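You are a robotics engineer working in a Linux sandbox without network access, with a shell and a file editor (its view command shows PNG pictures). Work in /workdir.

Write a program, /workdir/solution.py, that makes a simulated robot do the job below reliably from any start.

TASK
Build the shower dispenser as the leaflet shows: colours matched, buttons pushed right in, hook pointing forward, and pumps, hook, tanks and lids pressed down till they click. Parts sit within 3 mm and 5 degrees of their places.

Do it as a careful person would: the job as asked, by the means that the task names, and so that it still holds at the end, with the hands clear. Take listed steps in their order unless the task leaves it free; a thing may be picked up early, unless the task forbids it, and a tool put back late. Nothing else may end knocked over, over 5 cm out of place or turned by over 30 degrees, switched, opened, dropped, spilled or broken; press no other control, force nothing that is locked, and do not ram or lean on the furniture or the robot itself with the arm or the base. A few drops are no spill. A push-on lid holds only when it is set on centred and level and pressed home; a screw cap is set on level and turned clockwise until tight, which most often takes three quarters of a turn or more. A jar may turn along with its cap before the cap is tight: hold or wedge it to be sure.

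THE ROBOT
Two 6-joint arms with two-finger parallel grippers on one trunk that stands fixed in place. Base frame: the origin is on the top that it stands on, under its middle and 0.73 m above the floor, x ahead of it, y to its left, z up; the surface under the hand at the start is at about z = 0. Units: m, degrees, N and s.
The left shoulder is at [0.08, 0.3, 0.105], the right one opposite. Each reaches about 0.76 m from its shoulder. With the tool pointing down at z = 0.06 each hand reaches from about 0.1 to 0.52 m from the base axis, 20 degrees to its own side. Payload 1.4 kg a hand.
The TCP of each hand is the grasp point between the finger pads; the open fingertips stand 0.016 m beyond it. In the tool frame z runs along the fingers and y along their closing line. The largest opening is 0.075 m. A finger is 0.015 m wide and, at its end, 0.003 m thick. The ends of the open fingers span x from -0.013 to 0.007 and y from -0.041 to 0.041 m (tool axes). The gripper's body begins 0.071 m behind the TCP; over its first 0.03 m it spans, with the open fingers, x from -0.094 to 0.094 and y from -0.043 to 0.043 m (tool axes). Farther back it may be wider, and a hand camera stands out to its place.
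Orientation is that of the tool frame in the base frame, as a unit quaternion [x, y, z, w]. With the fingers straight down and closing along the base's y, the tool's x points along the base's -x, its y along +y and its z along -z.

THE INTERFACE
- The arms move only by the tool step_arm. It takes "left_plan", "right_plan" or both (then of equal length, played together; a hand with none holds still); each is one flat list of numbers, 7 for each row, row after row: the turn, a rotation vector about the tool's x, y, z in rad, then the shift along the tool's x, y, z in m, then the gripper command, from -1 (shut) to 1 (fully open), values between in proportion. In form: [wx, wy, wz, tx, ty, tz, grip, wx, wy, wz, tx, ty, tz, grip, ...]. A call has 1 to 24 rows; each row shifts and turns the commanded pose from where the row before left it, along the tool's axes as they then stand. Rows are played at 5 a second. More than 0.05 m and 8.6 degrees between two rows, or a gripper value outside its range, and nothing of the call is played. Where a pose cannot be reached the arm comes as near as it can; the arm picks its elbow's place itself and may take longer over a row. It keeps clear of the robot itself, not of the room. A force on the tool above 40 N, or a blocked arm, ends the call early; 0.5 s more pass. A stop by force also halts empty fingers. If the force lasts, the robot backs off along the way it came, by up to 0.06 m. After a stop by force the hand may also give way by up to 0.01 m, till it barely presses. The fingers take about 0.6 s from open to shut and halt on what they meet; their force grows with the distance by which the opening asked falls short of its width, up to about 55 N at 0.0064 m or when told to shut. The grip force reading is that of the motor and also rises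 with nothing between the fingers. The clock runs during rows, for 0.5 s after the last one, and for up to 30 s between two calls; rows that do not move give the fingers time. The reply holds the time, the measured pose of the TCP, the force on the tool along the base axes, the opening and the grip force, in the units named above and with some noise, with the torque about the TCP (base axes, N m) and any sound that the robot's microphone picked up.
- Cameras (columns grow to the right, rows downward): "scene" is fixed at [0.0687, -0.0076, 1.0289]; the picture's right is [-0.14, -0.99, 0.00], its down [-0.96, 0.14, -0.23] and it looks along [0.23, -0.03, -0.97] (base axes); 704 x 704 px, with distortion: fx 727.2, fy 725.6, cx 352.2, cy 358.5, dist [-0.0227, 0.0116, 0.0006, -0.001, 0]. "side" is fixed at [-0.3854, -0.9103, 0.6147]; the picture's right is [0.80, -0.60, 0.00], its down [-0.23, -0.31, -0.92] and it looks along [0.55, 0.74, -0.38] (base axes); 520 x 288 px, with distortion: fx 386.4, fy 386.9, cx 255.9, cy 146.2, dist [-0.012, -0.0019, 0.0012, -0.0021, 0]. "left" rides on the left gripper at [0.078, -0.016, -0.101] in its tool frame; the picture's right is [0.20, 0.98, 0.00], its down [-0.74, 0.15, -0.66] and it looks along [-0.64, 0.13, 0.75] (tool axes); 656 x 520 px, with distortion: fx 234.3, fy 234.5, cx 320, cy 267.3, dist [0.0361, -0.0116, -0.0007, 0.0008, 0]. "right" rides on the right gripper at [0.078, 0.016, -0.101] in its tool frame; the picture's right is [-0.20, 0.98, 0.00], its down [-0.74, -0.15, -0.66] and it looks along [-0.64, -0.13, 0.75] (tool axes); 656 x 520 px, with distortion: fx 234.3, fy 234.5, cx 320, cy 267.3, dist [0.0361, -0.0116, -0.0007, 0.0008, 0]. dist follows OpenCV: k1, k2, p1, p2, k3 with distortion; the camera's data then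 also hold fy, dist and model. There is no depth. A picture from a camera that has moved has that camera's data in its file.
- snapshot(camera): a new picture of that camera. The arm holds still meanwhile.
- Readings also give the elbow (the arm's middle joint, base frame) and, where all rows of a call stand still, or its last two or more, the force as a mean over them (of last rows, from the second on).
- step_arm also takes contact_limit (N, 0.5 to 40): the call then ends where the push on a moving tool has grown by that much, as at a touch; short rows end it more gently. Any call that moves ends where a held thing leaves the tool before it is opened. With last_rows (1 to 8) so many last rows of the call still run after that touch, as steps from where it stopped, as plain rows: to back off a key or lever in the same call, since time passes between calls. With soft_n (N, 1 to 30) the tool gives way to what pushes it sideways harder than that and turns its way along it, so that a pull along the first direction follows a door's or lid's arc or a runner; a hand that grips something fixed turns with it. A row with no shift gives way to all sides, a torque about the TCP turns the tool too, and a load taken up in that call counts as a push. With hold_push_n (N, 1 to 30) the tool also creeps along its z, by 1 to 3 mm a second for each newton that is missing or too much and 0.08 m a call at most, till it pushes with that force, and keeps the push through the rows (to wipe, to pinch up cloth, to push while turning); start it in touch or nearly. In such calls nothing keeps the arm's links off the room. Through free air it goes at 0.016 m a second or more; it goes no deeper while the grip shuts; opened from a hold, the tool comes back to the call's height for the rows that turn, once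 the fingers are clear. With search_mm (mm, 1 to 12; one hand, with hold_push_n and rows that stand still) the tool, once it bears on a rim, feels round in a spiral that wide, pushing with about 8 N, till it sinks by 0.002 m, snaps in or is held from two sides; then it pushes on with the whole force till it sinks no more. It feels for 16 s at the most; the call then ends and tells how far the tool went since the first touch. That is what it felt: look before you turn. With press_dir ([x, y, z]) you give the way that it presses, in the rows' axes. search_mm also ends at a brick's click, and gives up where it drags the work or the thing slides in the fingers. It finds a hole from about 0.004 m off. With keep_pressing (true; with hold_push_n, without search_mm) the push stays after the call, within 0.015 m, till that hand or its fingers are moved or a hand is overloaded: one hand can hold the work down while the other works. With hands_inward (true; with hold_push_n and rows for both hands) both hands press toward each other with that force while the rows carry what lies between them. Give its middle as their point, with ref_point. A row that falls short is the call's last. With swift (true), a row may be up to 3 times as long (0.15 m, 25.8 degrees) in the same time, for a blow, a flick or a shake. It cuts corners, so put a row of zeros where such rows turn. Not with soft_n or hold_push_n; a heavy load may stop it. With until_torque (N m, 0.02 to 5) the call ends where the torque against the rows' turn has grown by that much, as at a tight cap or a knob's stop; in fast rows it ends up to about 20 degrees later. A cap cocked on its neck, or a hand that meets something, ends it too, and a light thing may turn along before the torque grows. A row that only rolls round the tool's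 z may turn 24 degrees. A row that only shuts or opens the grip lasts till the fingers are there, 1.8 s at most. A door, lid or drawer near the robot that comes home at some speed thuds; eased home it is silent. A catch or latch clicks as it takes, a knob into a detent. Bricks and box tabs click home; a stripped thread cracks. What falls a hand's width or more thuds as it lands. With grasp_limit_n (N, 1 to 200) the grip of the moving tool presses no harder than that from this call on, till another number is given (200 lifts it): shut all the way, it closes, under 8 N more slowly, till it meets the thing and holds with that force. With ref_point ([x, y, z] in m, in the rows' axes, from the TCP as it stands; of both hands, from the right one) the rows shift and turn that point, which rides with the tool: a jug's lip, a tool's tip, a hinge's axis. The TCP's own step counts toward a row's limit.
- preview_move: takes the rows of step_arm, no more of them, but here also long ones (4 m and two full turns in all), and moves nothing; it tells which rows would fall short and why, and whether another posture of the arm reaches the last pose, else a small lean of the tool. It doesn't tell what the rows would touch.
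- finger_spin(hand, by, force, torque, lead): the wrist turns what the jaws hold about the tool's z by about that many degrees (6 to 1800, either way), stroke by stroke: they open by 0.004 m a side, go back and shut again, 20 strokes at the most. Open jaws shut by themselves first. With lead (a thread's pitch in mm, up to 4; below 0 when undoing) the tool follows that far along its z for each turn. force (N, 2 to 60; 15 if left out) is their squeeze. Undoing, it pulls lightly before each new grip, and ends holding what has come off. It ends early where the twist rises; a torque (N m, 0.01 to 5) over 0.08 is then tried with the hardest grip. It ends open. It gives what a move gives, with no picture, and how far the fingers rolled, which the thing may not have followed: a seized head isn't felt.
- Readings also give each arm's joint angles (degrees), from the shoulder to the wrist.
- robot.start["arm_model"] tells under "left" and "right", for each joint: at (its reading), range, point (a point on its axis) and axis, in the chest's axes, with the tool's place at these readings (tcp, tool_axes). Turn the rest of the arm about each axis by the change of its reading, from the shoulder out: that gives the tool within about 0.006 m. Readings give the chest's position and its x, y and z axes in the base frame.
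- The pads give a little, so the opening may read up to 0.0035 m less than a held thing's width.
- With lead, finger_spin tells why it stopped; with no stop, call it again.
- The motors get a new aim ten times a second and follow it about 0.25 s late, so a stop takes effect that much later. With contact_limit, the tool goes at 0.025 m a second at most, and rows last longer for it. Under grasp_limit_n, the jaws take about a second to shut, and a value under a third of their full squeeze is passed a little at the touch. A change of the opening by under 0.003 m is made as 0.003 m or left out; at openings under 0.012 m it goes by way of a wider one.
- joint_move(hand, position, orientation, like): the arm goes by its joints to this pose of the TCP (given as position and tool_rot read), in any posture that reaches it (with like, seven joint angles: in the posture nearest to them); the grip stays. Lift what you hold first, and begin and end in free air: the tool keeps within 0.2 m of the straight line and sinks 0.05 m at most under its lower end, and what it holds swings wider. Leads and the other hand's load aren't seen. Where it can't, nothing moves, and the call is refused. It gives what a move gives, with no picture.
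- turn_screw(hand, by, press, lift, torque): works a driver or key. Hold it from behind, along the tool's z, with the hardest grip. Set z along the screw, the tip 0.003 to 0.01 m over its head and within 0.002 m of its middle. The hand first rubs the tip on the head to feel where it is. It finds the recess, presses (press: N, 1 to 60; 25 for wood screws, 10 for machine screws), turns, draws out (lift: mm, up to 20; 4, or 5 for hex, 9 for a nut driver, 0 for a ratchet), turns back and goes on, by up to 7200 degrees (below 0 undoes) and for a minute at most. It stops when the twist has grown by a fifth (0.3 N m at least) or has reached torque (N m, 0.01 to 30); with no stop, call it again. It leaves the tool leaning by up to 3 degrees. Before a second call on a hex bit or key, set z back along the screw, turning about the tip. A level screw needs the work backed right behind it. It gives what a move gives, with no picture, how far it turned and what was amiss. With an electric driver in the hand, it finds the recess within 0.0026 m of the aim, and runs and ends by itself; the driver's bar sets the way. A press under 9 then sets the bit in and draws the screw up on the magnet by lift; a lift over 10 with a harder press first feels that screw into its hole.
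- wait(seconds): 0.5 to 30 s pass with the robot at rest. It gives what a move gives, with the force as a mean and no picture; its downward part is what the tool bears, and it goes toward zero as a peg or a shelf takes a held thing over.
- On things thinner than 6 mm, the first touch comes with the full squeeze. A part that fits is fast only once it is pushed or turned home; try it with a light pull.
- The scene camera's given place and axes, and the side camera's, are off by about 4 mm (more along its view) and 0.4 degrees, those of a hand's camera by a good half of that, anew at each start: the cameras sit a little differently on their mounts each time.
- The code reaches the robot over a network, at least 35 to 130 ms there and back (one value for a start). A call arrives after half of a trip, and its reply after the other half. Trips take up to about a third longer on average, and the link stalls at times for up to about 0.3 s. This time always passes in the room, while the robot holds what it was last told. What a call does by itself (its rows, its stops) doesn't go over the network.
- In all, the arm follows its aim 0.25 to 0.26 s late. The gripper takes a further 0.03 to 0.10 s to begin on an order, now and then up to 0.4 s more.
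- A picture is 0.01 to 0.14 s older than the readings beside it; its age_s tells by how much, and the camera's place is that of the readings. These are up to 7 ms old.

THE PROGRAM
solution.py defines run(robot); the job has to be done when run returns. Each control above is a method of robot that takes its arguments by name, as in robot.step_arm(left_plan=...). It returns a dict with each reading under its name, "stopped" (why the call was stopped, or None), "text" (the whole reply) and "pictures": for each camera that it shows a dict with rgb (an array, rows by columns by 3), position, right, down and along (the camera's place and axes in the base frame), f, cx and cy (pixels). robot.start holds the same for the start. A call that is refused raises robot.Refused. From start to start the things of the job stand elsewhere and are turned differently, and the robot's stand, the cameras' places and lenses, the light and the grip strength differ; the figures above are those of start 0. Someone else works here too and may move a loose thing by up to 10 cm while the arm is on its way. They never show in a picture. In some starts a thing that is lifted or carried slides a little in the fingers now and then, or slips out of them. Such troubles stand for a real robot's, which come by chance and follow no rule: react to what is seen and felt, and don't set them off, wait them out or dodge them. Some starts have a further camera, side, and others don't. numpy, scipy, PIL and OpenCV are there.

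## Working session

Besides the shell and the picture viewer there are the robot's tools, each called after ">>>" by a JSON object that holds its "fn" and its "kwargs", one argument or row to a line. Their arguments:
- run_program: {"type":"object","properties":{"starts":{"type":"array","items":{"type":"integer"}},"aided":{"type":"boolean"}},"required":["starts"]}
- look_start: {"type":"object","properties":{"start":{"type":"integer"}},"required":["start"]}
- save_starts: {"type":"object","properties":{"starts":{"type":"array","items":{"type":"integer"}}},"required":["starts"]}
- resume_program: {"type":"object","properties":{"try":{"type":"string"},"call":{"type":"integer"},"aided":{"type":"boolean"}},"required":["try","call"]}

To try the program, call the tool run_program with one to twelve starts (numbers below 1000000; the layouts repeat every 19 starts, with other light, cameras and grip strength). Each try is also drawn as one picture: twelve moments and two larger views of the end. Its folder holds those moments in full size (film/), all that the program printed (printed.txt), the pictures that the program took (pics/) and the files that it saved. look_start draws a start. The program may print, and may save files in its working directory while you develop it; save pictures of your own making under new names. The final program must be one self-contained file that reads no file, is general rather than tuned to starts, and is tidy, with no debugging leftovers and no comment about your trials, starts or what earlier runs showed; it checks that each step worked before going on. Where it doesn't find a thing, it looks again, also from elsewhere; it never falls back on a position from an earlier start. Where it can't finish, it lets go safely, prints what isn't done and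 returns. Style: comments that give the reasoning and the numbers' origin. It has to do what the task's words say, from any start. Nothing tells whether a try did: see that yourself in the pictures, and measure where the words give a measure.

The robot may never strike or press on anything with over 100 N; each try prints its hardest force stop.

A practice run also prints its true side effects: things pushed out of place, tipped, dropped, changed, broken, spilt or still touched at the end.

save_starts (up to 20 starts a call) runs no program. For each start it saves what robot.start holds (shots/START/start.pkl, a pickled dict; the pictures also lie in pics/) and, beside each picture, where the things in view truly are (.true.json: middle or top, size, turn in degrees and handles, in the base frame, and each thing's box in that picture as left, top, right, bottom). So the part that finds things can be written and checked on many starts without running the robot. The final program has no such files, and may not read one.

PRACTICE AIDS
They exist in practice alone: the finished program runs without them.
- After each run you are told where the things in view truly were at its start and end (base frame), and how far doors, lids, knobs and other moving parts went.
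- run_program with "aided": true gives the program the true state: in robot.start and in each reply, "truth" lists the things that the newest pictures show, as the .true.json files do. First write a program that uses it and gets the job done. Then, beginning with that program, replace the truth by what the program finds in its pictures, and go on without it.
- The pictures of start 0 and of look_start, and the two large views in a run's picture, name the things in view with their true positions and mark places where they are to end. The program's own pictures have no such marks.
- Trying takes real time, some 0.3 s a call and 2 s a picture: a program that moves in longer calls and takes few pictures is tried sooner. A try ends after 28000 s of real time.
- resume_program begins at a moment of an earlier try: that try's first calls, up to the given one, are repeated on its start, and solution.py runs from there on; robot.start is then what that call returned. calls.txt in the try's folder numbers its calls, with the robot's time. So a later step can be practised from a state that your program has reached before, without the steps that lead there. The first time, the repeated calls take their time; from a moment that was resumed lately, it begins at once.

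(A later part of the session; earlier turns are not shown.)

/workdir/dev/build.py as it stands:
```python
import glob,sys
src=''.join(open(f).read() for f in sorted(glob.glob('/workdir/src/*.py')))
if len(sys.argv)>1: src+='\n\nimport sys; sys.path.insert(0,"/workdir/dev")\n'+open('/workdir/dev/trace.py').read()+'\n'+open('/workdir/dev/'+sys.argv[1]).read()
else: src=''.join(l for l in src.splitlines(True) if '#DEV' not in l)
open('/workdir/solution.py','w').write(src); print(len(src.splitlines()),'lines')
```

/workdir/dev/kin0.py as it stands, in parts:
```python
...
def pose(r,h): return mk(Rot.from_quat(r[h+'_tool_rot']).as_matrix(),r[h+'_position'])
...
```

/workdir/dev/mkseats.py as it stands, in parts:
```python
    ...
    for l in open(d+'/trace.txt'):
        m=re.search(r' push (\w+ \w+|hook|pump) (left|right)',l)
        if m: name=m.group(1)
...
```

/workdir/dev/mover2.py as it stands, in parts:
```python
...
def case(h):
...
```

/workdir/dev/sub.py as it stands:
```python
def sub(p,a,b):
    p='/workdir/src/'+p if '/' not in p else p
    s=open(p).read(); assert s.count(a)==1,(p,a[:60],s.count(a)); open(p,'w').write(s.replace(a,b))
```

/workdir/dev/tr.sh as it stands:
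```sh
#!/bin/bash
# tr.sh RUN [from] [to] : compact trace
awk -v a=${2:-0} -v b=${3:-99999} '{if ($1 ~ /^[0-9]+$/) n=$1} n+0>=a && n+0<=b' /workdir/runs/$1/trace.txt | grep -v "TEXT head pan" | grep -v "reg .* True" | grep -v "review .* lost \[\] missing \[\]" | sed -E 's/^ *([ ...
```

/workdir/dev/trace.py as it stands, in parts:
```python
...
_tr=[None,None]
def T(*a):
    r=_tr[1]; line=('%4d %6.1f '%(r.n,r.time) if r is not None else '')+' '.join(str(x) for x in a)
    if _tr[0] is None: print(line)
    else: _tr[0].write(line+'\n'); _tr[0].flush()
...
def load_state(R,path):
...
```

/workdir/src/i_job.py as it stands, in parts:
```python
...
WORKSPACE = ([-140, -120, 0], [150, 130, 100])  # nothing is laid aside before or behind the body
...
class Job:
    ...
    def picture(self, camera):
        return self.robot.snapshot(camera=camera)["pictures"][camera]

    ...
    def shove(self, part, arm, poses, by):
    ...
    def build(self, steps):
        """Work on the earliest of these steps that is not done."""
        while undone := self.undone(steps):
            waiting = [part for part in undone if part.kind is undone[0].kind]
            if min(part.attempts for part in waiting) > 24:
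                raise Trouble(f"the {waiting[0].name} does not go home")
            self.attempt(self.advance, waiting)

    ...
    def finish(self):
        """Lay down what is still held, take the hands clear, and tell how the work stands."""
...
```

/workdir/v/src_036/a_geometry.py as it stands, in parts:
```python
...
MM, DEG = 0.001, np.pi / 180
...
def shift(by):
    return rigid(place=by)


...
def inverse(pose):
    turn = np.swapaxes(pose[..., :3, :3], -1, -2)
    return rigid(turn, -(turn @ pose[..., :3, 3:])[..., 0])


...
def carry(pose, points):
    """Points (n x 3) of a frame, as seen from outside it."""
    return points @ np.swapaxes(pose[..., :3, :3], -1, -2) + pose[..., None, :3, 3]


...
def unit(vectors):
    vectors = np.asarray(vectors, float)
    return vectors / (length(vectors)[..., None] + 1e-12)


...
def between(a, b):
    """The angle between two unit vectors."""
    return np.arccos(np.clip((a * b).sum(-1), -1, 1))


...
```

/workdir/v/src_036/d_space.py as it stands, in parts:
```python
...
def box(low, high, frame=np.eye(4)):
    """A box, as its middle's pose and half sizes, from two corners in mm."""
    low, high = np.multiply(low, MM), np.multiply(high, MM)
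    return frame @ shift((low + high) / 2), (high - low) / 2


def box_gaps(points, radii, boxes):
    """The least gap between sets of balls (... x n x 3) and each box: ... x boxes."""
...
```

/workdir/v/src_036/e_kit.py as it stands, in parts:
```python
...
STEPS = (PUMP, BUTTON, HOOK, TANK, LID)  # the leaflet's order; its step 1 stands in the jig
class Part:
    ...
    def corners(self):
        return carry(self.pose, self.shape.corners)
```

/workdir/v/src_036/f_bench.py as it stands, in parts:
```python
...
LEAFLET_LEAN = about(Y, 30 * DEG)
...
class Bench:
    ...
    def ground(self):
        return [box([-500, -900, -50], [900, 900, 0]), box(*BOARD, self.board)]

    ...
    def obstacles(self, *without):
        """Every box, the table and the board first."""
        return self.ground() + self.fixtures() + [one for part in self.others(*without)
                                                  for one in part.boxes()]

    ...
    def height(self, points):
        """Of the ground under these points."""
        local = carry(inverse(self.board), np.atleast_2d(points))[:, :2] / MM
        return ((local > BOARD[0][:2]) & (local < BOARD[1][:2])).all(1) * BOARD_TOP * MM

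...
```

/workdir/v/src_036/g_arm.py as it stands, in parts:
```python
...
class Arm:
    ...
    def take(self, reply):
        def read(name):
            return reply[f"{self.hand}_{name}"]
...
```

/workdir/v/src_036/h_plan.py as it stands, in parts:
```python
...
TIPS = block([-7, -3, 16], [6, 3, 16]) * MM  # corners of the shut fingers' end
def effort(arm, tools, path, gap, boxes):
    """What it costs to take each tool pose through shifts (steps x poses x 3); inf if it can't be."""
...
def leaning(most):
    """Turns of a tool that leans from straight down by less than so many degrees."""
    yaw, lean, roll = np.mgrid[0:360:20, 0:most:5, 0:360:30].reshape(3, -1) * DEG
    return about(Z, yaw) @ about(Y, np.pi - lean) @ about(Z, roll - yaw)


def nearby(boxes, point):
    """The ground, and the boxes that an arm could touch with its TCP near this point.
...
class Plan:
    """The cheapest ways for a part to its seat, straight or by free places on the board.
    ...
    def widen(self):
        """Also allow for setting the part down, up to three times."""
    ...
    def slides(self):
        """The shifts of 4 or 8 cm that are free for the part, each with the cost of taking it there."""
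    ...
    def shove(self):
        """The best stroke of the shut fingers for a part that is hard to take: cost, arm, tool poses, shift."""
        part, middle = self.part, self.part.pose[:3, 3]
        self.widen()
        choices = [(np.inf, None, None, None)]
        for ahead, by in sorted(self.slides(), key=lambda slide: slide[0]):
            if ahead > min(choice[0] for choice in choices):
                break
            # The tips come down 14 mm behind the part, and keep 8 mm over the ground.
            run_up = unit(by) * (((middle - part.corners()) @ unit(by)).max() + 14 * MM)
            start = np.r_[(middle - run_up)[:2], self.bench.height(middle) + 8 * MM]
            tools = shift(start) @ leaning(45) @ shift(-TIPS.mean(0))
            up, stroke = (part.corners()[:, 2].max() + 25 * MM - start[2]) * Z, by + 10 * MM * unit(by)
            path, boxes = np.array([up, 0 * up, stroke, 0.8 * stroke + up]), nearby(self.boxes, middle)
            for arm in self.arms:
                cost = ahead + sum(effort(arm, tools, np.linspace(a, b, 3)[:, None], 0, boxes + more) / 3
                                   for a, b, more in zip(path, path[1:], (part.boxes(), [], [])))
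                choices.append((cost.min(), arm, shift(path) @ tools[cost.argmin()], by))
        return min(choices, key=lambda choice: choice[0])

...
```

View /tmp/p1160.png

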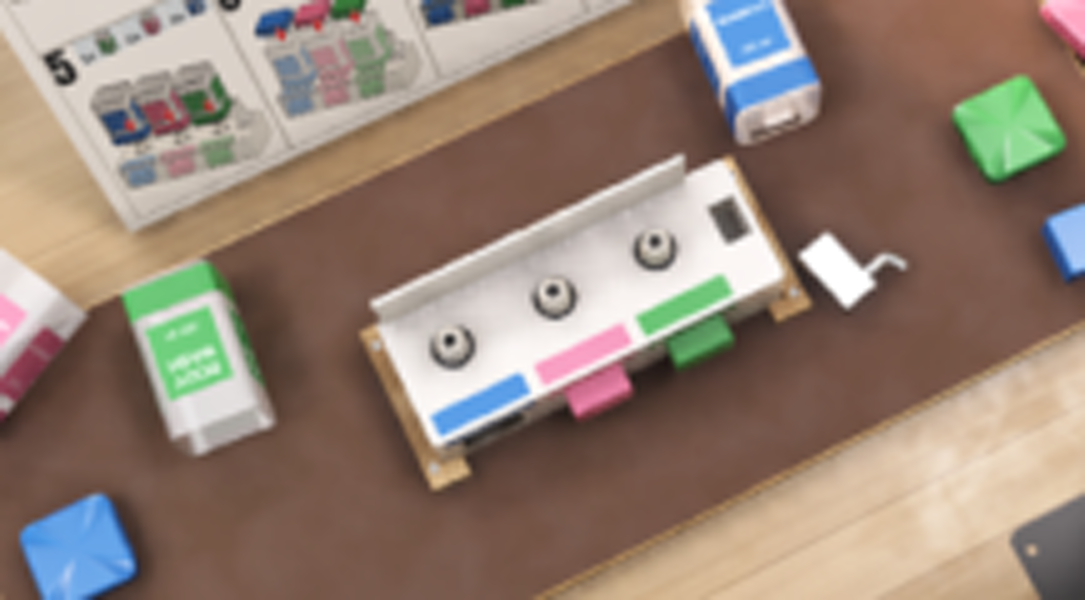

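```bash
cd /workdir; cat runs/0{26,27,28,29,30,32,35,36}_*/printed.txt | grep -E "^(Setback|Stopped|Not done|The )" | sed -E 's/(blue|pink|green) //; s/(left|right)/X/g; s/row [0-9]+/row N/' | sort | uniq -c | sort -rn; echo; for f in $(grep -l "out of reach" runs/0{27,28,29,30,32,35}_*/trace.txt); do r=$(basename $(dirname $f)); echo "== $r"; bash dev/tr.sh $r | grep -B4 -m1 "TROUBLE.*out of reach" | cut -c1-230; done
```

```text
     29 Setback: the pump is not to be found.
     28 Setback: the X arm is held up.
     12 Setback: the tank is not to be found.
     11 Setback: the lid does not go into its seat.
     11 Setback: the X arm was stopped (out of reach).
      9 Setback: the hook is not to be found.
      8 Setback: the button has shifted in the fingers.
      8 Setback: the X arm was stopped (stopped in row N (X hand): the held thing X the tool; the commanded pose is now the measured one).
      6 Setback: there is no way to take the pump.
      6 Setback: the tank has shifted in the fingers.
      5 Setback: the X arm was stopped (stopped in row N (X hand): the force on the tool passed its limit at 40 N (the readings are from after the stop); the commanded pose is now the measured one).
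      4 Setback: the tank looks different each time.
      4 Setback: the tank is not in its seat.
      4 Setback: the pump is not where it was.
      4 Setback: the pump is not seen where it seemed to be.
      3 Setback: the hook does not go into its seat.
      3 Not done: pump, button, pink button, green button, hook, blue tank, pink tank, green tank, blue lid, pink lid, green lid.
      2 Setback: there is no way to take the hook.
      2 Setback: the tank is not where it was.
      2 Setback: the fingers did not close on the pump.
      2 Setback: the X arm was stopped (stopped in row N (X hand): the arm was blocked (forearm on something outside); the commanded pose is now the measured one).
      2 Not done: button, hook, blue tank, pink tank, green tank, blue lid, pink lid, green lid.
      1 The tank is down, but no click was heard.
      1 Setback: the tank does not go into its seat.
      1 Setback: the lid has shifted in the fingers.
      1 Setback: the hook is not where it was.
      1 Setback: the hook is not where it seemed to be.
      1 Setback: the hook is not felt in its seat.
      1 Setback: the hook has shifted in the fingers.
      1 Setback: the fingers did not close on the lid.
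      1 Setback: the button is not where it was.
      1 Setback: the button is not seen where it seemed to be.
      1 Setback: the button does not go into its seat.
      1 Setback: the X arm was stopped (stopped in row N (X hand): the arm was blocked; the commanded pose is now the measured one).
      1 Not done: tank, blue lid, pink lid, green lid.
      1 Not done: hook, tank, pink tank, green tank, blue lid, pink lid, green lid.

== 027_start1004
226 glide [3.11 1.35 -5.67] F [1.9 -4.4 -0.1]
226 ADVANCE ['pink button', 'green button']
226 push pink button left cost 1.0 lean 50
228 TEXT left hand out of reach, approached as far as the arm can: row 14 (row 14: the arm would meet the robot's body; short by 0.008 m and 0.0 degrees)
229 TROUBLE the left arm was stopped (out of reach) 
== 027_start1013
280 TEXT right hand out of reach, approached as far as the arm can: row 7 (row 7: the arm would meet the robot's body; short by 0.006 m and 0.0 degrees)
283 glide [-0.12 -1.47 -2.99] F [-2.8 5.9 -0.1]
284 TEXT right hand out of reach, approached as far as the arm can: row 2 (row 2: the arm would meet the robot's body; short by 0.004 m and 0.0 degrees)
286 TEXT right hand out of reach, approached as far as the arm can: row 1 (row 1: the arm would meet the robot's body; short by 0.006 m and 0.0 degrees)
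287 TROUBLE the right arm was stopped (out of reach) 
== 028_start1107
345 glide [-1.33 0.86 -2.29] F [2.8 -6.2 0.3]
345 ADVANCE ['green button']
345 push green button left cost 1.0 lean 50
347 TEXT left hand out of reach, approached as far as the arm can: row 6 (row 6: the arm would meet the robot's body; short by 0.005 m and 2.0 degrees)
348 TROUBLE the left arm was stopped (out of reach) 
== 028_start1108
310 pick green button [-103 247 23] up[-0 0 1] cost 7.3 right lean 40 w36 true [-105 246 23] tilt 0 yaw -176.0, est-true [1.6 1.3 -0]
312 settle x2 1.2 [-0.06 0.15 -0.14 -0.29 1.15 -0.09]
313 TEXT right hand out of reach, approached as far as the arm can: row 5 (row 5: the arm would meet the other arm; short by 0.005 m and 0.0 degrees)
316 glide [-1.11 -0.71 -3.93] F [-2.5 -7.1 -1.4]
316 TROUBLE the right arm was stopped (out of reach) 
== 029_start1119
196 TEXT right hand out of reach, approached as far as the arm can: row 4 (row 4: the arm would meet the robot's body; short by 0.003 m and 1.0 degrees)
199 glide [-0.9 0.12 -0.11] F [-0.3 0.4 -0.1]
200 glide [-0.07 -0.35 -2.31] F [0.6 -2 2]
201 glide [0.68 -0.34 0.03] F [1.5 0.3 -3.5]
201 TROUBLE the right arm was stopped (out of reach) 
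== 030_start1129
635 measure 1.8 0.77/40 [-0.05 1.25 -0.01 -1.84 -0.06 0.01] true [-39 -51 37] tilt 0 yaw -91.0, est-true [-0.3 -0.1 0.6]
635 ADVANCE ['green button']
635 push green button right cost 1.0 lean 55
636 TEXT right hand out of reach, approached as far as the arm can: row 11 (row 11: the arm would meet the robot's body; short by 0.011 m and 3.0 degrees)
637 TROUBLE the right arm was stopped (out of reach) 
```

```bash
cd /workdir; cat dev/mover2.py; cat dev/mover.py; for s in 1157 1165; do echo == $s; grep -B3 -A3 joint_move runs/036_start$s/calls.txt; done
```

```text
import sys; V=sys.argv[1:]; sys.argv=['x']
exec(open('ghost2.py').read().split("if __name__")[0])
import textwrap
H=pickle.load(open('/tmp/hard.pkl','rb'))+[None]
def case(h):
    if h is None:
        job=load_state(R0(),'../runs/035_start1148/st/state_138.pkl'); p=[p for p in job.bench.of(PUMP) if not p.home][0]
    else:
        job=layout(h[0]); p=job.bench.parts[h[1]]; p.pose=h[2]
        for o in job.bench.parts:
            if o is not p: o.pose=None
    for a in job.arms: put(a,a.parked)
    return job,p
def trial(h):
    job,p=case(h); t=time.process_time(); plan=Plan(job.bench,job.arms,p,[box(*WORKSPACE,job.bench.board)]); r=plan.shove()
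    return '%s %s base %s shove %.1f %s cpu %.0f'%(p.name,ps(job,p.pose),np.round(p.pose[:2,3],2),r[0],r[3] is not None and np.round(r[3]/MM),time.process_time()-t)
if __name__=='__main__':
    with Pool(2) as P: builtins.print('\n'.join(P.map(trial,H,1)))
"""made-up moves of up to 10 cm: which cannot be taken straight? -> /tmp/hard.pkl"""
import sys; sys.argv=['x']
exec(open('ghost2.py').read().split("if __name__")[0])
def trial(k):
    job=layout(k); b=job.bench; rng=np.random.default_rng(k); out=[]; n=collections.Counter()
    for a in job.arms: put(a,a.parked)
    for i,p in enumerate(b.parts):
        P0=p.pose; fixed=b.obstacles(*b.parts)
        for t in range(40 if p.kind is PUMP else 14):
            a=rng.uniform(0,6.3); xy=P0[:3,3]*[1,1,0]+rng.uniform(0.05,0.1)*np.array([np.cos(a),np.sin(a),0])
            up=p.kind.nearest_rest(P0)[0]; P=rigid(P0[:3,:3]); w=P[:3,:3]@up
            P=shift(xy)@about(Z,rng.uniform(0,6.3))@spin(unit(np.cross(w,Z)+1e-12)*np.arccos(min(w[2],1)))@P
            C=carry(P,p.shape.corners); H=b.height(C)
            if np.ptp(H)>0 or C[:,0].max()>0.69: continue
            P=shift((H[0]-C[:,2].min())*Z)@P; balls=p.kind.balls
            if box_gaps(carry(P,balls[:,:3]),balls[:,3],b.obstacles(p)[2:]).min()<3*MM: continue
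            n[p.kind.name]+=1
            c=min(Station(p.kind,shift(l*Z)@P,fixed).costs(job.arms).min() for l in (0,3*MM))
            if not np.isfinite(c): out.append((k,i,P)); n[p.kind.name+' hard']+=1
    return out,n
with Pool(2) as P: res=P.map(trial,range(19),1)
H=[h for r in res for h in r[0]]; pickle.dump(H,open('/tmp/hard.pkl','wb')); builtins.print(sum((r[1] for r in res),collections.Counter()))
== 1157
200 519.5 s step_arm
201 521.4 s step_arm
202 522.8 s step_arm
203 523.6 s joint_move
204 524.7 s step_arm
205 526.3 s step_arm
206 527.7 s step_arm
== 1165
293 745.7 s step_arm
294 747.8 s step_arm
295 749.4 s step_arm
296 750.2 s joint_move
297 751.3 s step_arm
298 753.5 s step_arm
299 759.0 s step_arm
```

```bash
cd /workdir/dev; export OMP_NUM_THREADS=1 OPENBLAS_NUM_THREADS=1; cat > m3.py <<'E'
exec(open('mover2.py').read().split("if __name__==")[0].replace("split(\"if __name__\")[0])","split('if __na'+'me__')[0])"))
job,p=case(None); b=job.bench
builtins.print('pump',p.pose[:3,3],'in leaflet frame',carry(inverse(b.leaflet@inverse(LEAFLET_LEAN)),p.corners()).min(0),carry(inverse(b.leaflet@inverse(LEAFLET_LEAN)),p.corners()).max(0))
builtins.print(p.pose, (b.leaflet@inverse(LEAFLET_LEAN)))
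builtins.print('gap',box_gaps(carry(p.pose,p.kind.balls[:,:3]),p.kind.balls[:,3],b.obstacles(p)[2:]).round(3))
plan=Plan(b,job.arms,p,[box(*WORKSPACE,b.board)]); plan.widen()
for c,by in sorted(plan.slides(),key=lambda s:s[0]): builtins.print(round(c,1),np.round(by/MM))
E
python3 m3.py; ls ../runs/035_start1148/film; bash tr.sh 035_start1148 120 175 | grep -v "^[0-9]* pick" | cut -c1-170 | head -50
```

```text
pump [0.64 0.15 0.01] in leaflet frame [0.14 0.22 0.  ] [0.19 0.25 0.02]
[[ 0.   -0.14  0.99  0.64]
 [ 0.    0.99  0.14  0.15]
 [-1.    0.    0.    0.01]
 [ 0.    0.    0.    1.  ]] [[ 1.   -0.06  0.01  0.49]
 [ 0.06  1.    0.   -0.1 ]
 [-0.01 -0.    1.    0.  ]
 [ 0.    0.    0.    1.  ]]
gap [0.28 0.28 0.27 0.39 0.01 0.57 0.58 0.6  0.52 0.53 0.61 0.66 0.28 0.31 0.38 0.51 0.55 0.56 0.6  0.34 0.36 0.45 0.18 0.19 0.29 0.58 0.53]
1.8 [-69.  40.   0.]
1.8 [-40.  69.   0.]
1.9 [-57.  57.   0.]
2.0 [-21.  77.   0.]
2.0 [ 0. 80.  0.]
2.3 [21. 77.  0.]
2.6 [-77.  21.   0.]
8.4 [-80.   0.   0.]
14.4 [-40.   0.   0.]
14.5 [-39.  10.   0.]
00_0s.png
01_269s.png
02_558s.png
03_970s.png
04_1307s.png
05_1556s.png
06_1910s.png
07_2145s.png
08_2278s.png
09_2535s.png
10_2662s.png
11_2936s.png
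121 settle x2 0.8 [-0.04 -0.01 0.23 0.41 0.79 -1.11]
122 hand 0.75/65 [0.01 -0.35 0.01 0.06 -0.05 -0.32] gap 22.6
122 true [8 77 88] tilt 1 yaw -175.0, est-true [0.4 0.1 1.8]
122 gate [0.04 0.44 -0.09 0.87 0.06 1.82]
123 glide [0.74 1.37 3.89] F [-0.5 -0.3 0.7]
124 bear 4 [-0.34 1.93 -0.6] F [-0.9 1.4 1.7] lag 3.0
126 hand 0.77/65 [-0.09 -0.02 -0.08 0.20 0.01 -0.29] gap 22.6
126 true [6 77 74] tilt 0 yaw -175.0, est-true [1 0.7 1.9]
126 sink True [-0.54 0.66 0.92]
127 fingers 31.0 -> 30.7 0.0
128 glide [-0.53 -0.58 -0.3] F [0.1 0.8 -2.2]
128 ADVANCE ['pump', 'pump']
128 push pump left cost 2.1 lean 10
130 measure 2.4 0.60/60 [0.39 0.41 0.01 0.27 0.79 2.36] true [7 77 56] tilt 0 yaw -171.0, est-true [0.8 0.8 1.4]
131 settle x1 0.6 [0.49 -0.14 0.02 -0.54 0.41 -0.60]
132 glide [0.96 -1.39 1.36] F [2.2 -4.2 3.2]
133 bear 10 [-2.4 -0.66 -1.37] F [0.2 -0.4 8.4] lag 2.6
134 bear 18 [-3.61 -0.06 -3.33] F [0.6 -1.2 18.1] lag 4.6
135 bear 25 [-5.11 0.1 -7.8] F [0.8 -1 23.7] lag 6.4
136 TEXT heard: snap
136 bear 31 [-6.6 1.79 -11.16] F [0.2 -2.4 30.3] lag 8.3
138 glide [1.01 0.55 0.71] F [-6.6 6.1 -5.2]
138 HOME pump true [7 77 55] tilt 0 yaw -171.0, est-true [0.5 -0 -0]
138 ADVANCE ['pump']
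141 unblock pump inf
141 TROUBLE there is no way to take the pump 
141 ADVANCE ['pump']
142 look_at [325 232 12]
142 TROUBLE the pump is not seen where it seemed to be 
142 ADVANCE ['pump']
143 unblock pump inf
143 TROUBLE there is no way to take the pump 
143 ADVANCE ['pump']
144 look_at [325 232 12]
144 TROUBLE the pump is not seen where it seemed to be 
144 ADVANCE ['pump']
145 unblock pump inf
145 TROUBLE there is no way to take the pump 
145 ADVANCE ['pump']
146 look_at [325 232 12]
146 TROUBLE the pump is not seen where it seemed to be 
146 ADVANCE ['pump']
147 review False lost [] missing ['pump']
148 review False lost [] missing ['pump']
148 look_at [65 0 25]
151 fingers 75.0 -> 74.8 0.0
152 review True lost [] missing ['pump']
152 look_at [65 -150 25]
154 review True lost [] missing ['pump']
154 look_at [65 150 25]
```

View /workdir/runs/035_start1148/film.png

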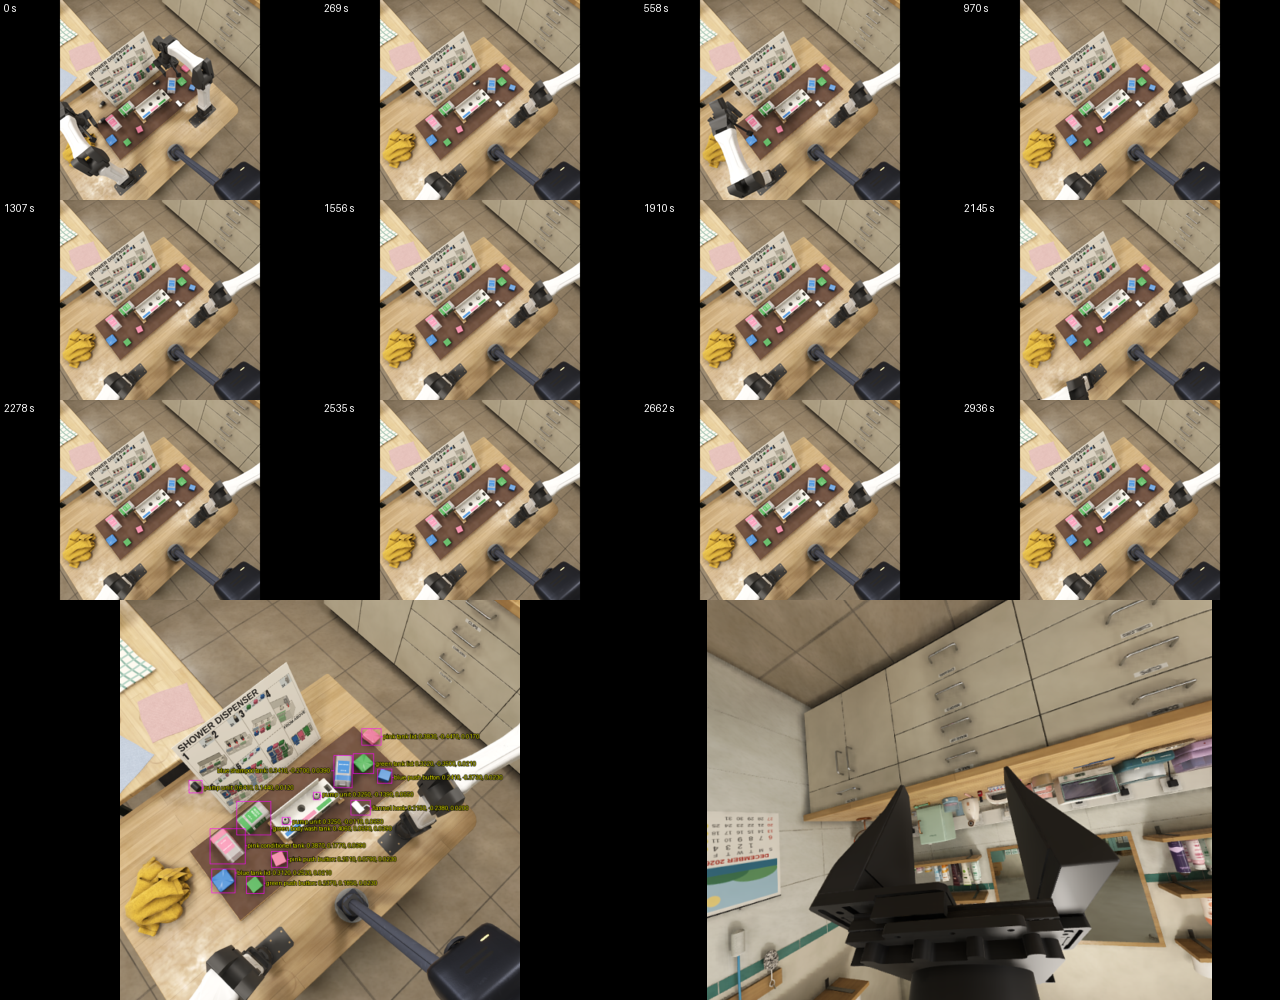

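```bash
cd /workdir/dev; export OMP_NUM_THREADS=1 OPENBLAS_NUM_THREADS=1; cat > m4.py <<'E'
exec(open('mover2.py').read().split("if __name__==")[0].replace("split(\"if __name__\")[0])","split('if __na'+'me__')[0])"))
def probe(h):
    job,part=case(h); b=job.bench; self=Plan(b,job.arms,part,[box(*WORKSPACE,b.board)]); self.widen(); middle=part.pose[:3,3]
    if np.isfinite(self.shove()[0]): return None
    out=['%s %s'%(part.name,np.round(middle,3))]
    L=leaning(75)
    for ahead,by in sorted(self.slides(),key=lambda s:s[0])[:9]:
        row=[]
        for run in (5,14,30):
          for off in (-8,0,8):
            run_up = unit(by) * (((middle - part.corners()) @ unit(by)).max() + run * MM)
            start = np.r_[(middle - run_up+off*MM*np.cross(Z,unit(by)))[:2], b.height(middle) + 8 * MM]
            tools = shift(start) @ L @ shift(-TIPS.mean(0))
            up, stroke = (part.corners()[:, 2].max() + 25 * MM - start[2]) * Z, by + (run-4) * MM * unit(by)
            path, boxes = np.array([up, 0 * up, stroke, 0.8 * stroke + up]), nearby(self.boxes, middle)
            best=(np.inf,0)
            for arm in self.arms:
                cost = sum(effort(arm, tools, np.linspace(a, c, 3)[:, None], 0, boxes + more) / 3 for a, c, more in zip(path, path[1:], (part.boxes(), [], [])))
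                best=min(best,(cost.min(),between(tools[cost.argmin(),:3,2],-Z)/DEG))
            row.append('%4.1f/%2.0f'%best)
        out.append('  %.1f %s '%(ahead,np.round(by/MM))+' '.join(row))
    return '\n'.join(out)
with Pool(2) as P: builtins.print('\n'.join(r for r in P.map(probe,H,1) if r))
E
time python3 m4.py
```

```text
pump [0.64 0.16 0.01]
  1.5 [-28.  28.   0.]  inf/ 0  inf/ 0  inf/ 0  inf/ 0  inf/ 0  inf/ 0  2.1/45  inf/ 0  inf/ 0
  1.6 [-35.  20.   0.]  inf/ 0  inf/ 0  inf/ 0  inf/ 0  inf/ 0  inf/ 0  1.6/50  2.8/50  inf/ 0
  1.7 [-69.  40.   0.]  inf/ 0  inf/ 0  inf/ 0  inf/ 0  inf/ 0  inf/ 0  1.6/50  inf/ 0  inf/ 0
  1.7 [-20.  35.   0.]  inf/ 0  inf/ 0  inf/ 0  inf/ 0  inf/ 0  inf/ 0  inf/ 0  inf/ 0  inf/ 0
  1.8 [-10.  39.   0.]  inf/ 0  inf/ 0  inf/ 0  inf/ 0  inf/ 0  inf/ 0  inf/ 0  inf/ 0  inf/ 0
  1.8 [-57.  57.   0.]  inf/ 0  inf/ 0  inf/ 0  inf/ 0  inf/ 0  inf/ 0  2.1/45  inf/ 0  inf/ 0
  1.8 [ 0. 40.  0.]  inf/ 0  inf/ 0  inf/ 0  inf/ 0  inf/ 0  inf/ 0  inf/ 0  inf/ 0  inf/ 0
  1.8 [-40.  69.   0.]  inf/ 0  inf/ 0  inf/ 0  inf/ 0  inf/ 0  inf/ 0  inf/ 0  inf/ 0  inf/ 0
  1.9 [-21.  77.   0.]  inf/ 0  inf/ 0  inf/ 0  inf/ 0  inf/ 0  inf/ 0  inf/ 0  inf/ 0  inf/ 0
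blue tank [ 0.54 -0.46  0.03]
  1.2 [-28. -28.   0.]  inf/ 0  inf/ 0  inf/ 0  inf/ 0  inf/ 0  inf/ 0  inf/ 0  inf/ 0  inf/ 0
  1.2 [-35. -20.   0.]  inf/ 0  inf/ 0  inf/ 0  inf/ 0  inf/ 0  inf/ 0  inf/ 0  1.1/35  0.8/35
  1.2 [-39. -10.   0.]  inf/ 0  inf/ 0  inf/ 0  inf/ 0  inf/ 0  inf/ 0  0.7/30  0.7/30  0.8/35
  1.2 [-20. -35.   0.]  inf/ 0  inf/ 0  inf/ 0  inf/ 0  inf/ 0  inf/ 0  inf/ 0  inf/ 0  inf/ 0
  1.2 [-40.   0.   0.]  inf/ 0  inf/ 0  inf/ 0  inf/ 0  inf/ 0  inf/ 0  1.3/30  1.1/30  1.0/30
  1.4 [-39.  10.   0.]  inf/ 0  inf/ 0  inf/ 0  inf/ 0  inf/ 0  inf/ 0  0.7/30  0.8/30  0.9/35
  1.5 [-10. -39.   0.]  inf/ 0  inf/ 0  inf/ 0  inf/ 0  inf/ 0  inf/ 0  inf/ 0  inf/ 0  inf/ 0
  1.5 [-40. -69.   0.]  inf/ 0  inf/ 0  inf/ 0  inf/ 0  inf/ 0  inf/ 0  inf/ 0  inf/ 0  inf/ 0
  1.6 [-21. -77.   0.]  inf/ 0  inf/ 0  inf/ 0  inf/ 0  inf/ 0  inf/ 0  inf/ 0  inf/ 0  inf/ 0
pump [0.65 0.15 0.01]
  1.8 [-69.  40.   0.]  inf/ 0  inf/ 0  inf/ 0  inf/ 0  inf/ 0  inf/ 0  inf/ 0  inf/ 0  inf/ 0
  1.8 [-40.  69.   0.]  inf/ 0  inf/ 0  inf/ 0  inf/ 0  inf/ 0  inf/ 0  inf/ 0  inf/ 0  inf/ 0
  1.9 [-57.  57.   0.]  inf/ 0  inf/ 0  inf/ 0  inf/ 0  inf/ 0  inf/ 0  inf/ 0  inf/ 0  inf/ 0
  2.0 [-21.  77.   0.]  inf/ 0  inf/ 0  inf/ 0  inf/ 0  inf/ 0  inf/ 0  inf/ 0  inf/ 0  inf/ 0
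  2.0 [ 0. 80.  0.]  inf/ 0  inf/ 0  inf/ 0  inf/ 0  inf/ 0  inf/ 0  inf/ 0  inf/ 0  inf/ 0
  2.3 [21. 77.  0.]  inf/ 0  inf/ 0  inf/ 0  inf/ 0  inf/ 0  inf/ 0  inf/ 0  inf/ 0  inf/ 0
  2.6 [-77.  21.   0.]  inf/ 0  inf/ 0  inf/ 0  inf/ 0  inf/ 0  inf/ 0  1.2/55  1.7/55  inf/ 0
  8.4 [-80.   0.   0.]  inf/ 0  inf/ 0  inf/ 0  1.5/65  2.1/65  inf/ 0  0.9/50  1.0/50  1.3/55
  14.4 [-40.   0.   0.]  inf/ 0  inf/ 0  inf/ 0  1.5/65  2.0/65  inf/ 0  0.7/55  0.9/55  1.2/55
real	0m44.765s
user	1m7.428s
sys	0m1.688s
```

```bash
cd /workdir/dev; export OMP_NUM_THREADS=1 OPENBLAS_NUM_THREADS=1; python3 - <<'E'
from sub import sub
sub('h_plan.py','''        for ahead, by in sorted(self.slides(), key=lambda slide: slide[0]):
            if ahead > min(choice[0] for choice in choices):
                break
            # The tips come down 14 mm behind the part, and keep 8 mm over the ground.
            run_up = unit(by) * (((middle - part.corners()) @ unit(by)).max() + 14 * MM)
            start = np.r_[(middle - run_up)[:2], self.bench.height(middle) + 8 * MM]
            tools = shift(start) @ leaning(45) @ shift(-TIPS.mean(0))
            up, stroke = (part.corners()[:, 2].max() + 25 * MM - start[2]) * Z, by + 10 * MM * unit(by)
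''','''        # The tips keep 8 mm over the ground, and come down 14 mm behind the part. To rake in
        # one that lies far out, the fingers must slant over it, and for that they need 30 mm.
        for (ahead, by), behind in itertools.product(sorted(self.slides(), key=lambda slide: slide[0]), (14, 30)):
            if ahead > min(choice[0] for choice in choices):
                break
            run_up = unit(by) * (((middle - part.corners()) @ unit(by)).max() + behind * MM)
            start = np.r_[(middle - run_up)[:2], self.bench.height(middle) + 8 * MM]
            tools = shift(start) @ leaning(60) @ shift(-TIPS.mean(0))
            up, stroke = (part.corners()[:, 2].max() + 25 * MM - start[2]) * Z, by + (behind - 4) * MM * unit(by)
''')
E
python3 mover2.py; cat x13.py; echo; cat x5.py; ls ../runs/035_start1148/st | grep state | sort -t_ -k2 -n | head -12; sed -n 136,142p ../runs/035_start1148/calls.txt
```

```text
green button [-180.  301.   11.] up[ 0. -0.  1.] base [0.14 0.32] shove 3.6 [21. 77.  0.] cpu 4
blue button [-159. -297.   11.] up[-0.  0.  1.] base [ 0.15 -0.29] shove 3.0 [ 21. -77.   0.] cpu 2
blue button [-165. -268.   11.] up[0. 0. 1.] base [ 0.15 -0.35] shove 2.6 [ -0. -80.   0.] cpu 3
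blue button [-183. -270.   11.] up[ 0. -0.  1.] base [ 0.14 -0.25] shove 2.5 [ 0. 80.  0.] cpu 5
blue button [-171. -271.   11.] up[ 0. -0.  1.] base [ 0.15 -0.25] shove 2.2 [ 0. 80.  0.] cpu 3
pump [314. 243.  12.] up[-1.  0. -0.] base [0.64 0.16] shove 2.9 [-77.  21.   0.] cpu 3
green button [-180.  264.   11.] up[0. 0. 1.] base [0.14 0.27] shove 3.2 [ -0. -80.   0.] cpu 3
pump [259. 272.  12.] up[-1. -0.  0.] base [0.57 0.29] shove 1.6 [-35.  20.   0.] cpu 5
blue tank [ 220. -276.   27.] up[-1. -0. -0.] base [ 0.54 -0.46] shove 1.9 [-39. -10.   0.] cpu 3
blue button [-164. -297.   11.] up[-0. -0.  1.] base [ 0.16 -0.28] shove 2.8 [ 0. 80.  0.] cpu 4
blue button [-185. -303.   11.] up[-0. -0.  1.] base [ 0.14 -0.28] shove 3.5 [ 40. -69.   0.] cpu 4
green button [-174.  260.   11.] up[0. 0. 1.] base [0.15 0.28] shove 2.5 [ -0. -80.   0.] cpu 4
pump [325. 232.  12.] up[-1.  0.  0.] base [0.64 0.15] shove 4.2 [-77.  21.   0.] cpu 3
exec(open('/workdir/dev/x5.py').read().replace('2900','3200').split('def run')[0])
def run(robot):
    import glob
    best=None
    for d,n in (('032_start1142',593),('032_start1127',397)):
        st='/workdir/runs/%s/st/state_%d.pkl'%(d,n); A=pickle.load(open(st,'rb'))['arms']
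        e=sum(abs(np.array(robot.start[a['hand']+'_position'])-forward(a['stand'],a['q'])[:3,3]).sum() for a in A)
        if best is None or e<best[0]: best=e,st,n
    R=Rec(robot,best[2]); _tr[:]=[open('trace.txt','w'),R]; job=load_state(R,best[1]); t0=time.time()
    for a in job.arms: a.take(robot.start)
    T('START',best)
    try:
        if '1127' in best[1]: job.build(STEPS[:2])
        else: job.build(STEPS)
        T('DONE')
    except BaseException: T(traceback.format_exc()); print('failed',traceback.format_exc().splitlines()[-1])
    try: job.finish(); job.picture('scene')
    except BaseException: T(traceback.format_exc())
    T('END real %.0f cpu %.0f'%(time.time()-t0,time.process_time()))

class Cap(BaseException): pass
def _cap(s,*a):
    if s.robot.time>2900: raise Cap()
wrap(Job,'attempt',before=_cap)
def run(robot):
    R=Rec(robot); _tr[:]=[open('trace.txt','w'),R]; job=_job[0]=Job(R); t0=time.time()
    T('START',time.strftime('%H:%M:%S'))
    try: job.work(); T('DONE')
    except BaseException: T(traceback.format_exc()); print('failed',traceback.format_exc().splitlines()[-1])
    try: job.finish(); job.picture('scene')
    except BaseException: T(traceback.format_exc())
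    T('END real %.0f cpu %.0f'%(time.time()-t0,time.process_time()))
state_36.pkl
state_40.pkl
state_80.pkl
state_88.pkl
state_128.pkl
state_138.pkl
state_141.pkl
state_142.pkl
state_143.pkl
state_144.pkl
state_145.pkl
state_146.pkl
136 373.4 s step_arm
137 374.5 s step_arm
138 377.3 s step_arm
139 382.7 s step_arm
140 387.1 s step_arm
141 387.1 s snapshot
142 395.7 s snapshot
```

```bash
cd /workdir/dev; cat > x14.py <<'E'
exec(open('/workdir/dev/x5.py').read().replace('2900','1100').split('def run')[0])
def run(robot):
    R=Rec(robot,138); _tr[:]=[open('trace.txt','w'),R]; job=load_state(R,'/workdir/runs/035_start1148/st/state_138.pkl'); t0=time.time()
    for a in job.arms: a.take(robot.start)
    T('START')
    try: job.build(STEPS[:1]); T('DONE')
    except BaseException: T(traceback.format_exc()); print('failed',traceback.format_exc().splitlines()[-1])
    try: job.finish(); job.picture('scene')
    except BaseException: T(traceback.format_exc())
    T('END real %.0f cpu %.0f'%(time.time()-t0,time.process_time()))
E
python3 build.py x14.py
```

```text
2525 lines
```

>>> {"fn": "resume_program", "kwargs": {
  "try": "035_start1148",
  "call": 138,
  "aided": true
}}

```text
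start 1148: the program ran to its end; ended at 550 s after 64 calls; force stops 0; side effects: none; picture: runs/037_start1148/film.png
truly, at the start (base frame, m): blue push button middle [0.241, -0.373, 0.023], turned -62.0 degrees; pink push button middle [0.251, 0.079, 0.023], turned 75.0 degrees; green push button middle [0.237, 0.185, 0.023], turned -90.0 degrees; pump unit middle [0.55, 0.166, 0.012], turned 18.0 degrees; blue shampoo tank middle [0.341, -0.27, 0.039], turned -41.0 degrees; blue tank lid middle [0.312, 0.252, 0.021], turned -91.0 degrees; pump unit middle [0.453, 0.226, 0.024], turned 145.0 degrees; pink conditioner tank middle [0.387, 0.177, 0.039], turned -179.0 degrees; pink tank lid middle [0.383, -0.446, 0.017], turned 10.0 degrees; pump unit middle [0.432, -0.21, 0.024], turned 143.0 degrees; green body wash tank middle [0.406, 0.059, 0.039], turned -82.0 degrees; green tank lid middle [0.322, -0.35, 0.021], turned -90.0 degrees; flannel hook middle [0.215, -0.238, 0.02], turned -96.0 degrees; small yellow t-shirt middle [0.407, 0.429, 0.028], its own corners (two of the hem, then the upper outer ends) [[0.344, 0.447, 0.002], [0.373, 0.36, 0.002], [0.403, 0.333, 0.001], [0.363, 0.511, 0.001]], the middle of its top edge [0.507, 0.408, 0.002], 20% lying open; dispenser body middle [0.318, -0.088, 0.057], turned -90.0 degrees; brown work board middle [0.322, -0.075, 0.01], turned -90.0 degrees
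truly, at the end (base frame, m): blue push button middle [0.241, -0.373, 0.023], turned -62.0 degrees; pink push button middle [0.251, 0.079, 0.023], turned 75.0 degrees; green push button middle [0.237, 0.185, 0.023], turned -90.0 degrees; pump unit middle [0.325, -0.075, 0.055], turned 129.0 degrees; blue shampoo tank middle [0.341, -0.27, 0.039], turned -43.0 degrees; blue tank lid middle [0.312, 0.252, 0.021], turned -91.0 degrees; pump unit middle [0.325, -0.139, 0.055], turned 149.0 degrees; pink conditioner tank middle [0.387, 0.177, 0.039], turned -178.0 degrees; pink tank lid middle [0.383, -0.447, 0.017], turned 9.0 degrees; pump unit middle [0.325, -0.011, 0.055], turned -171.0 degrees; green body wash tank middle [0.406, 0.059, 0.039], turned -84.0 degrees; green tank lid middle [0.322, -0.35, 0.021], turned -90.0 degrees; flannel hook middle [0.215, -0.238, 0.02], turned -96.0 degrees
Not done: blue button, pink button, green button, hook, blue tank, pink tank, green tank, blue lid, pink lid, green lid.
```

```bash
cd /workdir; bash dev/tr.sh 037_start1148 | cut -c1-190 | head -50
```

```text
138 START
138 ADVANCE ['pump']
141 pick pump [325 232 12] up[-1 0 0] cost inf left lean 90 w24 true [323 232 12] tilt 90 yaw 99.0, est-true [2.2 -0.2 -0.2]
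141 unblock pump inf
141 pick pump [325 232 12] up[-1 0 0] cost inf left lean 90 w24 true [323 232 12] tilt 90 yaw 99.0, est-true [2.2 -0.2 -0.2]
141 pick pump [325 232 12] up[-1 0 0] cost inf left lean 90 w24 true [323 232 12] tilt 90 yaw 99.0, est-true [2.2 -0.2 -0.2]
141 pick pump [325 232 12] up[-1 0 0] cost inf left lean 90 w24 true [323 232 12] tilt 90 yaw 99.0, est-true [2.2 -0.2 -0.2]
141 pick pump [325 232 12] up[-1 0 0] cost inf left lean 90 w24 true [323 232 12] tilt 90 yaw 99.0, est-true [2.2 -0.2 -0.2]
141 SHOVE pump [325 232 12] up[-1 0 0] left [-77.27 20.71 0]
145 reg left False 0.00/0 x6 [0.05 -0.12 0.02 -0.98 -0.03 0.06]
146 glide [0.33 -2.63 4.89] F [-3.7 0.3 0.4]
147 glide [0.89 -2.78 5.51] F [0.8 0 1.5]
149 glide [6.51 1.66 6.8] F [4.8 0.2 -1.4]
150 glide [-1.16 -0.31 -0.06] F [-2.7 0.6 -0.9]
150 ADVANCE ['pump']
153 pick pump [273 236 12] up[-1 -0 -0] cost 5.2 left lean 45 w46 true [272 236 12] tilt 90 yaw 121.0, est-true [1.3 -0.3 -0.2]
153 pick pump [273 236 12] up[-1 -0 -0] cost 5.2 left lean 45 w46 true [272 236 12] tilt 90 yaw 121.0, est-true [1.3 -0.3 -0.2]
156 reg left False 0.38/28 x6 [0.00 -0.00 0.00 -0.01 -0.03 -0.00]
156 pick pump [270 238 12] up[-1 -0 -0] cost 4.4 left lean 45 w46 true [272 236 12] tilt 90 yaw 121.0, est-true [-2.4 2.2 -0.4]
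158 settle x2 0.4 [0.12 0.14 -0.01 0.98 0.40 0.83]
159 glide [-0.9 -1.28 5.31] F [-5.2 1.7 1.7]
160 fingers 0.0 -> 44.9 51.7
161 glide [-3.75 -1.16 -8.65] F [-3.3 0.6 -3.6]
162 reg left False 0.35/12 x6 [0.00 -0.00 0.00 -0.00 -0.00 -0.00]
162 hand 0.74/51 [-0.09 -0.62 -0.19 0.68 0.00 3.74] gap 44.9
162 true [267 235 52] tilt 92 yaw 122.0, est-true [-0.8 0.7 -2.1]
162 place stage [-100 100 24] up[-1 0 0] lean 15
165 hand 0.83/49 [-0.01 -0.09 -0.39 -0.40 0.13 1.04] gap 44.9
165 true [-100 102 61] tilt 90 yaw -149.0, est-true [0.3 -0.6 0.8]
166 glide [0.18 0.45 3.27] F [-0.2 -0.2 2.1]
167 glide [0.15 0.02 2.57] F [0.1 0.4 1]
168 fingers 53.0 -> 53.1 0.0
169 glide [-1.7 1.88 0.39] F [0.2 0.2 -2.1]
169 pick pump [-100 100 24] up[-1 0 0] cost 1.8 left lean 50 w24 true [-98 102 24] tilt 90 yaw -149.0, est-true [-2 -2 -0.2]
171 pick pump [-97 101 24] up[-1 -0 -0] cost 1.2 left lean 50 w24 true [-98 102 24] tilt 90 yaw -149.0, est-true [1 -1.2 0.3]
173 settle x2 0.2 [-0.20 -0.03 -0.03 -0.80 -0.16 -0.83]
174 glide [0.31 0.04 0.63] F [-2.2 0 -0.7]
175 fingers 0.0 -> 22.9 51.7
176 glide [-0.68 2.6 -1.32] F [0.5 -1.4 -3.7]
177 hand 0.74/64 [0.28 0.31 0.24 0.89 -0.25 -1.80] gap 22.9
177 true [-98 105 67] tilt 89 yaw -149.0, est-true [-0.3 0.7 1.2]
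177 place SEAT10 [8 13 75] up[0 0 1] lean 40
180 hand 0.79/67 [-0.02 0.52 -0.02 0.50 -0.02 -0.33] gap 22.9
180 true [6 13 109] tilt 1 yaw 127.0, est-true [0.4 -0.2 0.7]
181 settle x1 0.5 [0.06 -0.06 0.04 1.01 -0.35 -0.69]
182 hand 0.75/65 [-0.01 -0.42 -0.01 0.07 -0.04 -0.40] gap 22.9
182 true [7 13 88] tilt 1 yaw 127.0, est-true [0.7 0.6 1.5]
182 gate [-0.10 0.55 0.01 0.19 0.60 1.55]
183 glide [0.01 0.27 1.1] F [0.6 0.9 1.7]
185 hand 0.76/61 [-0.00 -0.17 0.01 0.11 -0.04 -0.27] gap 22.9
```

```bash
cd /workdir/dev; cp -r ../src ../v/src_038; python3 build.py x5.py
```

```text
2527 lines
```

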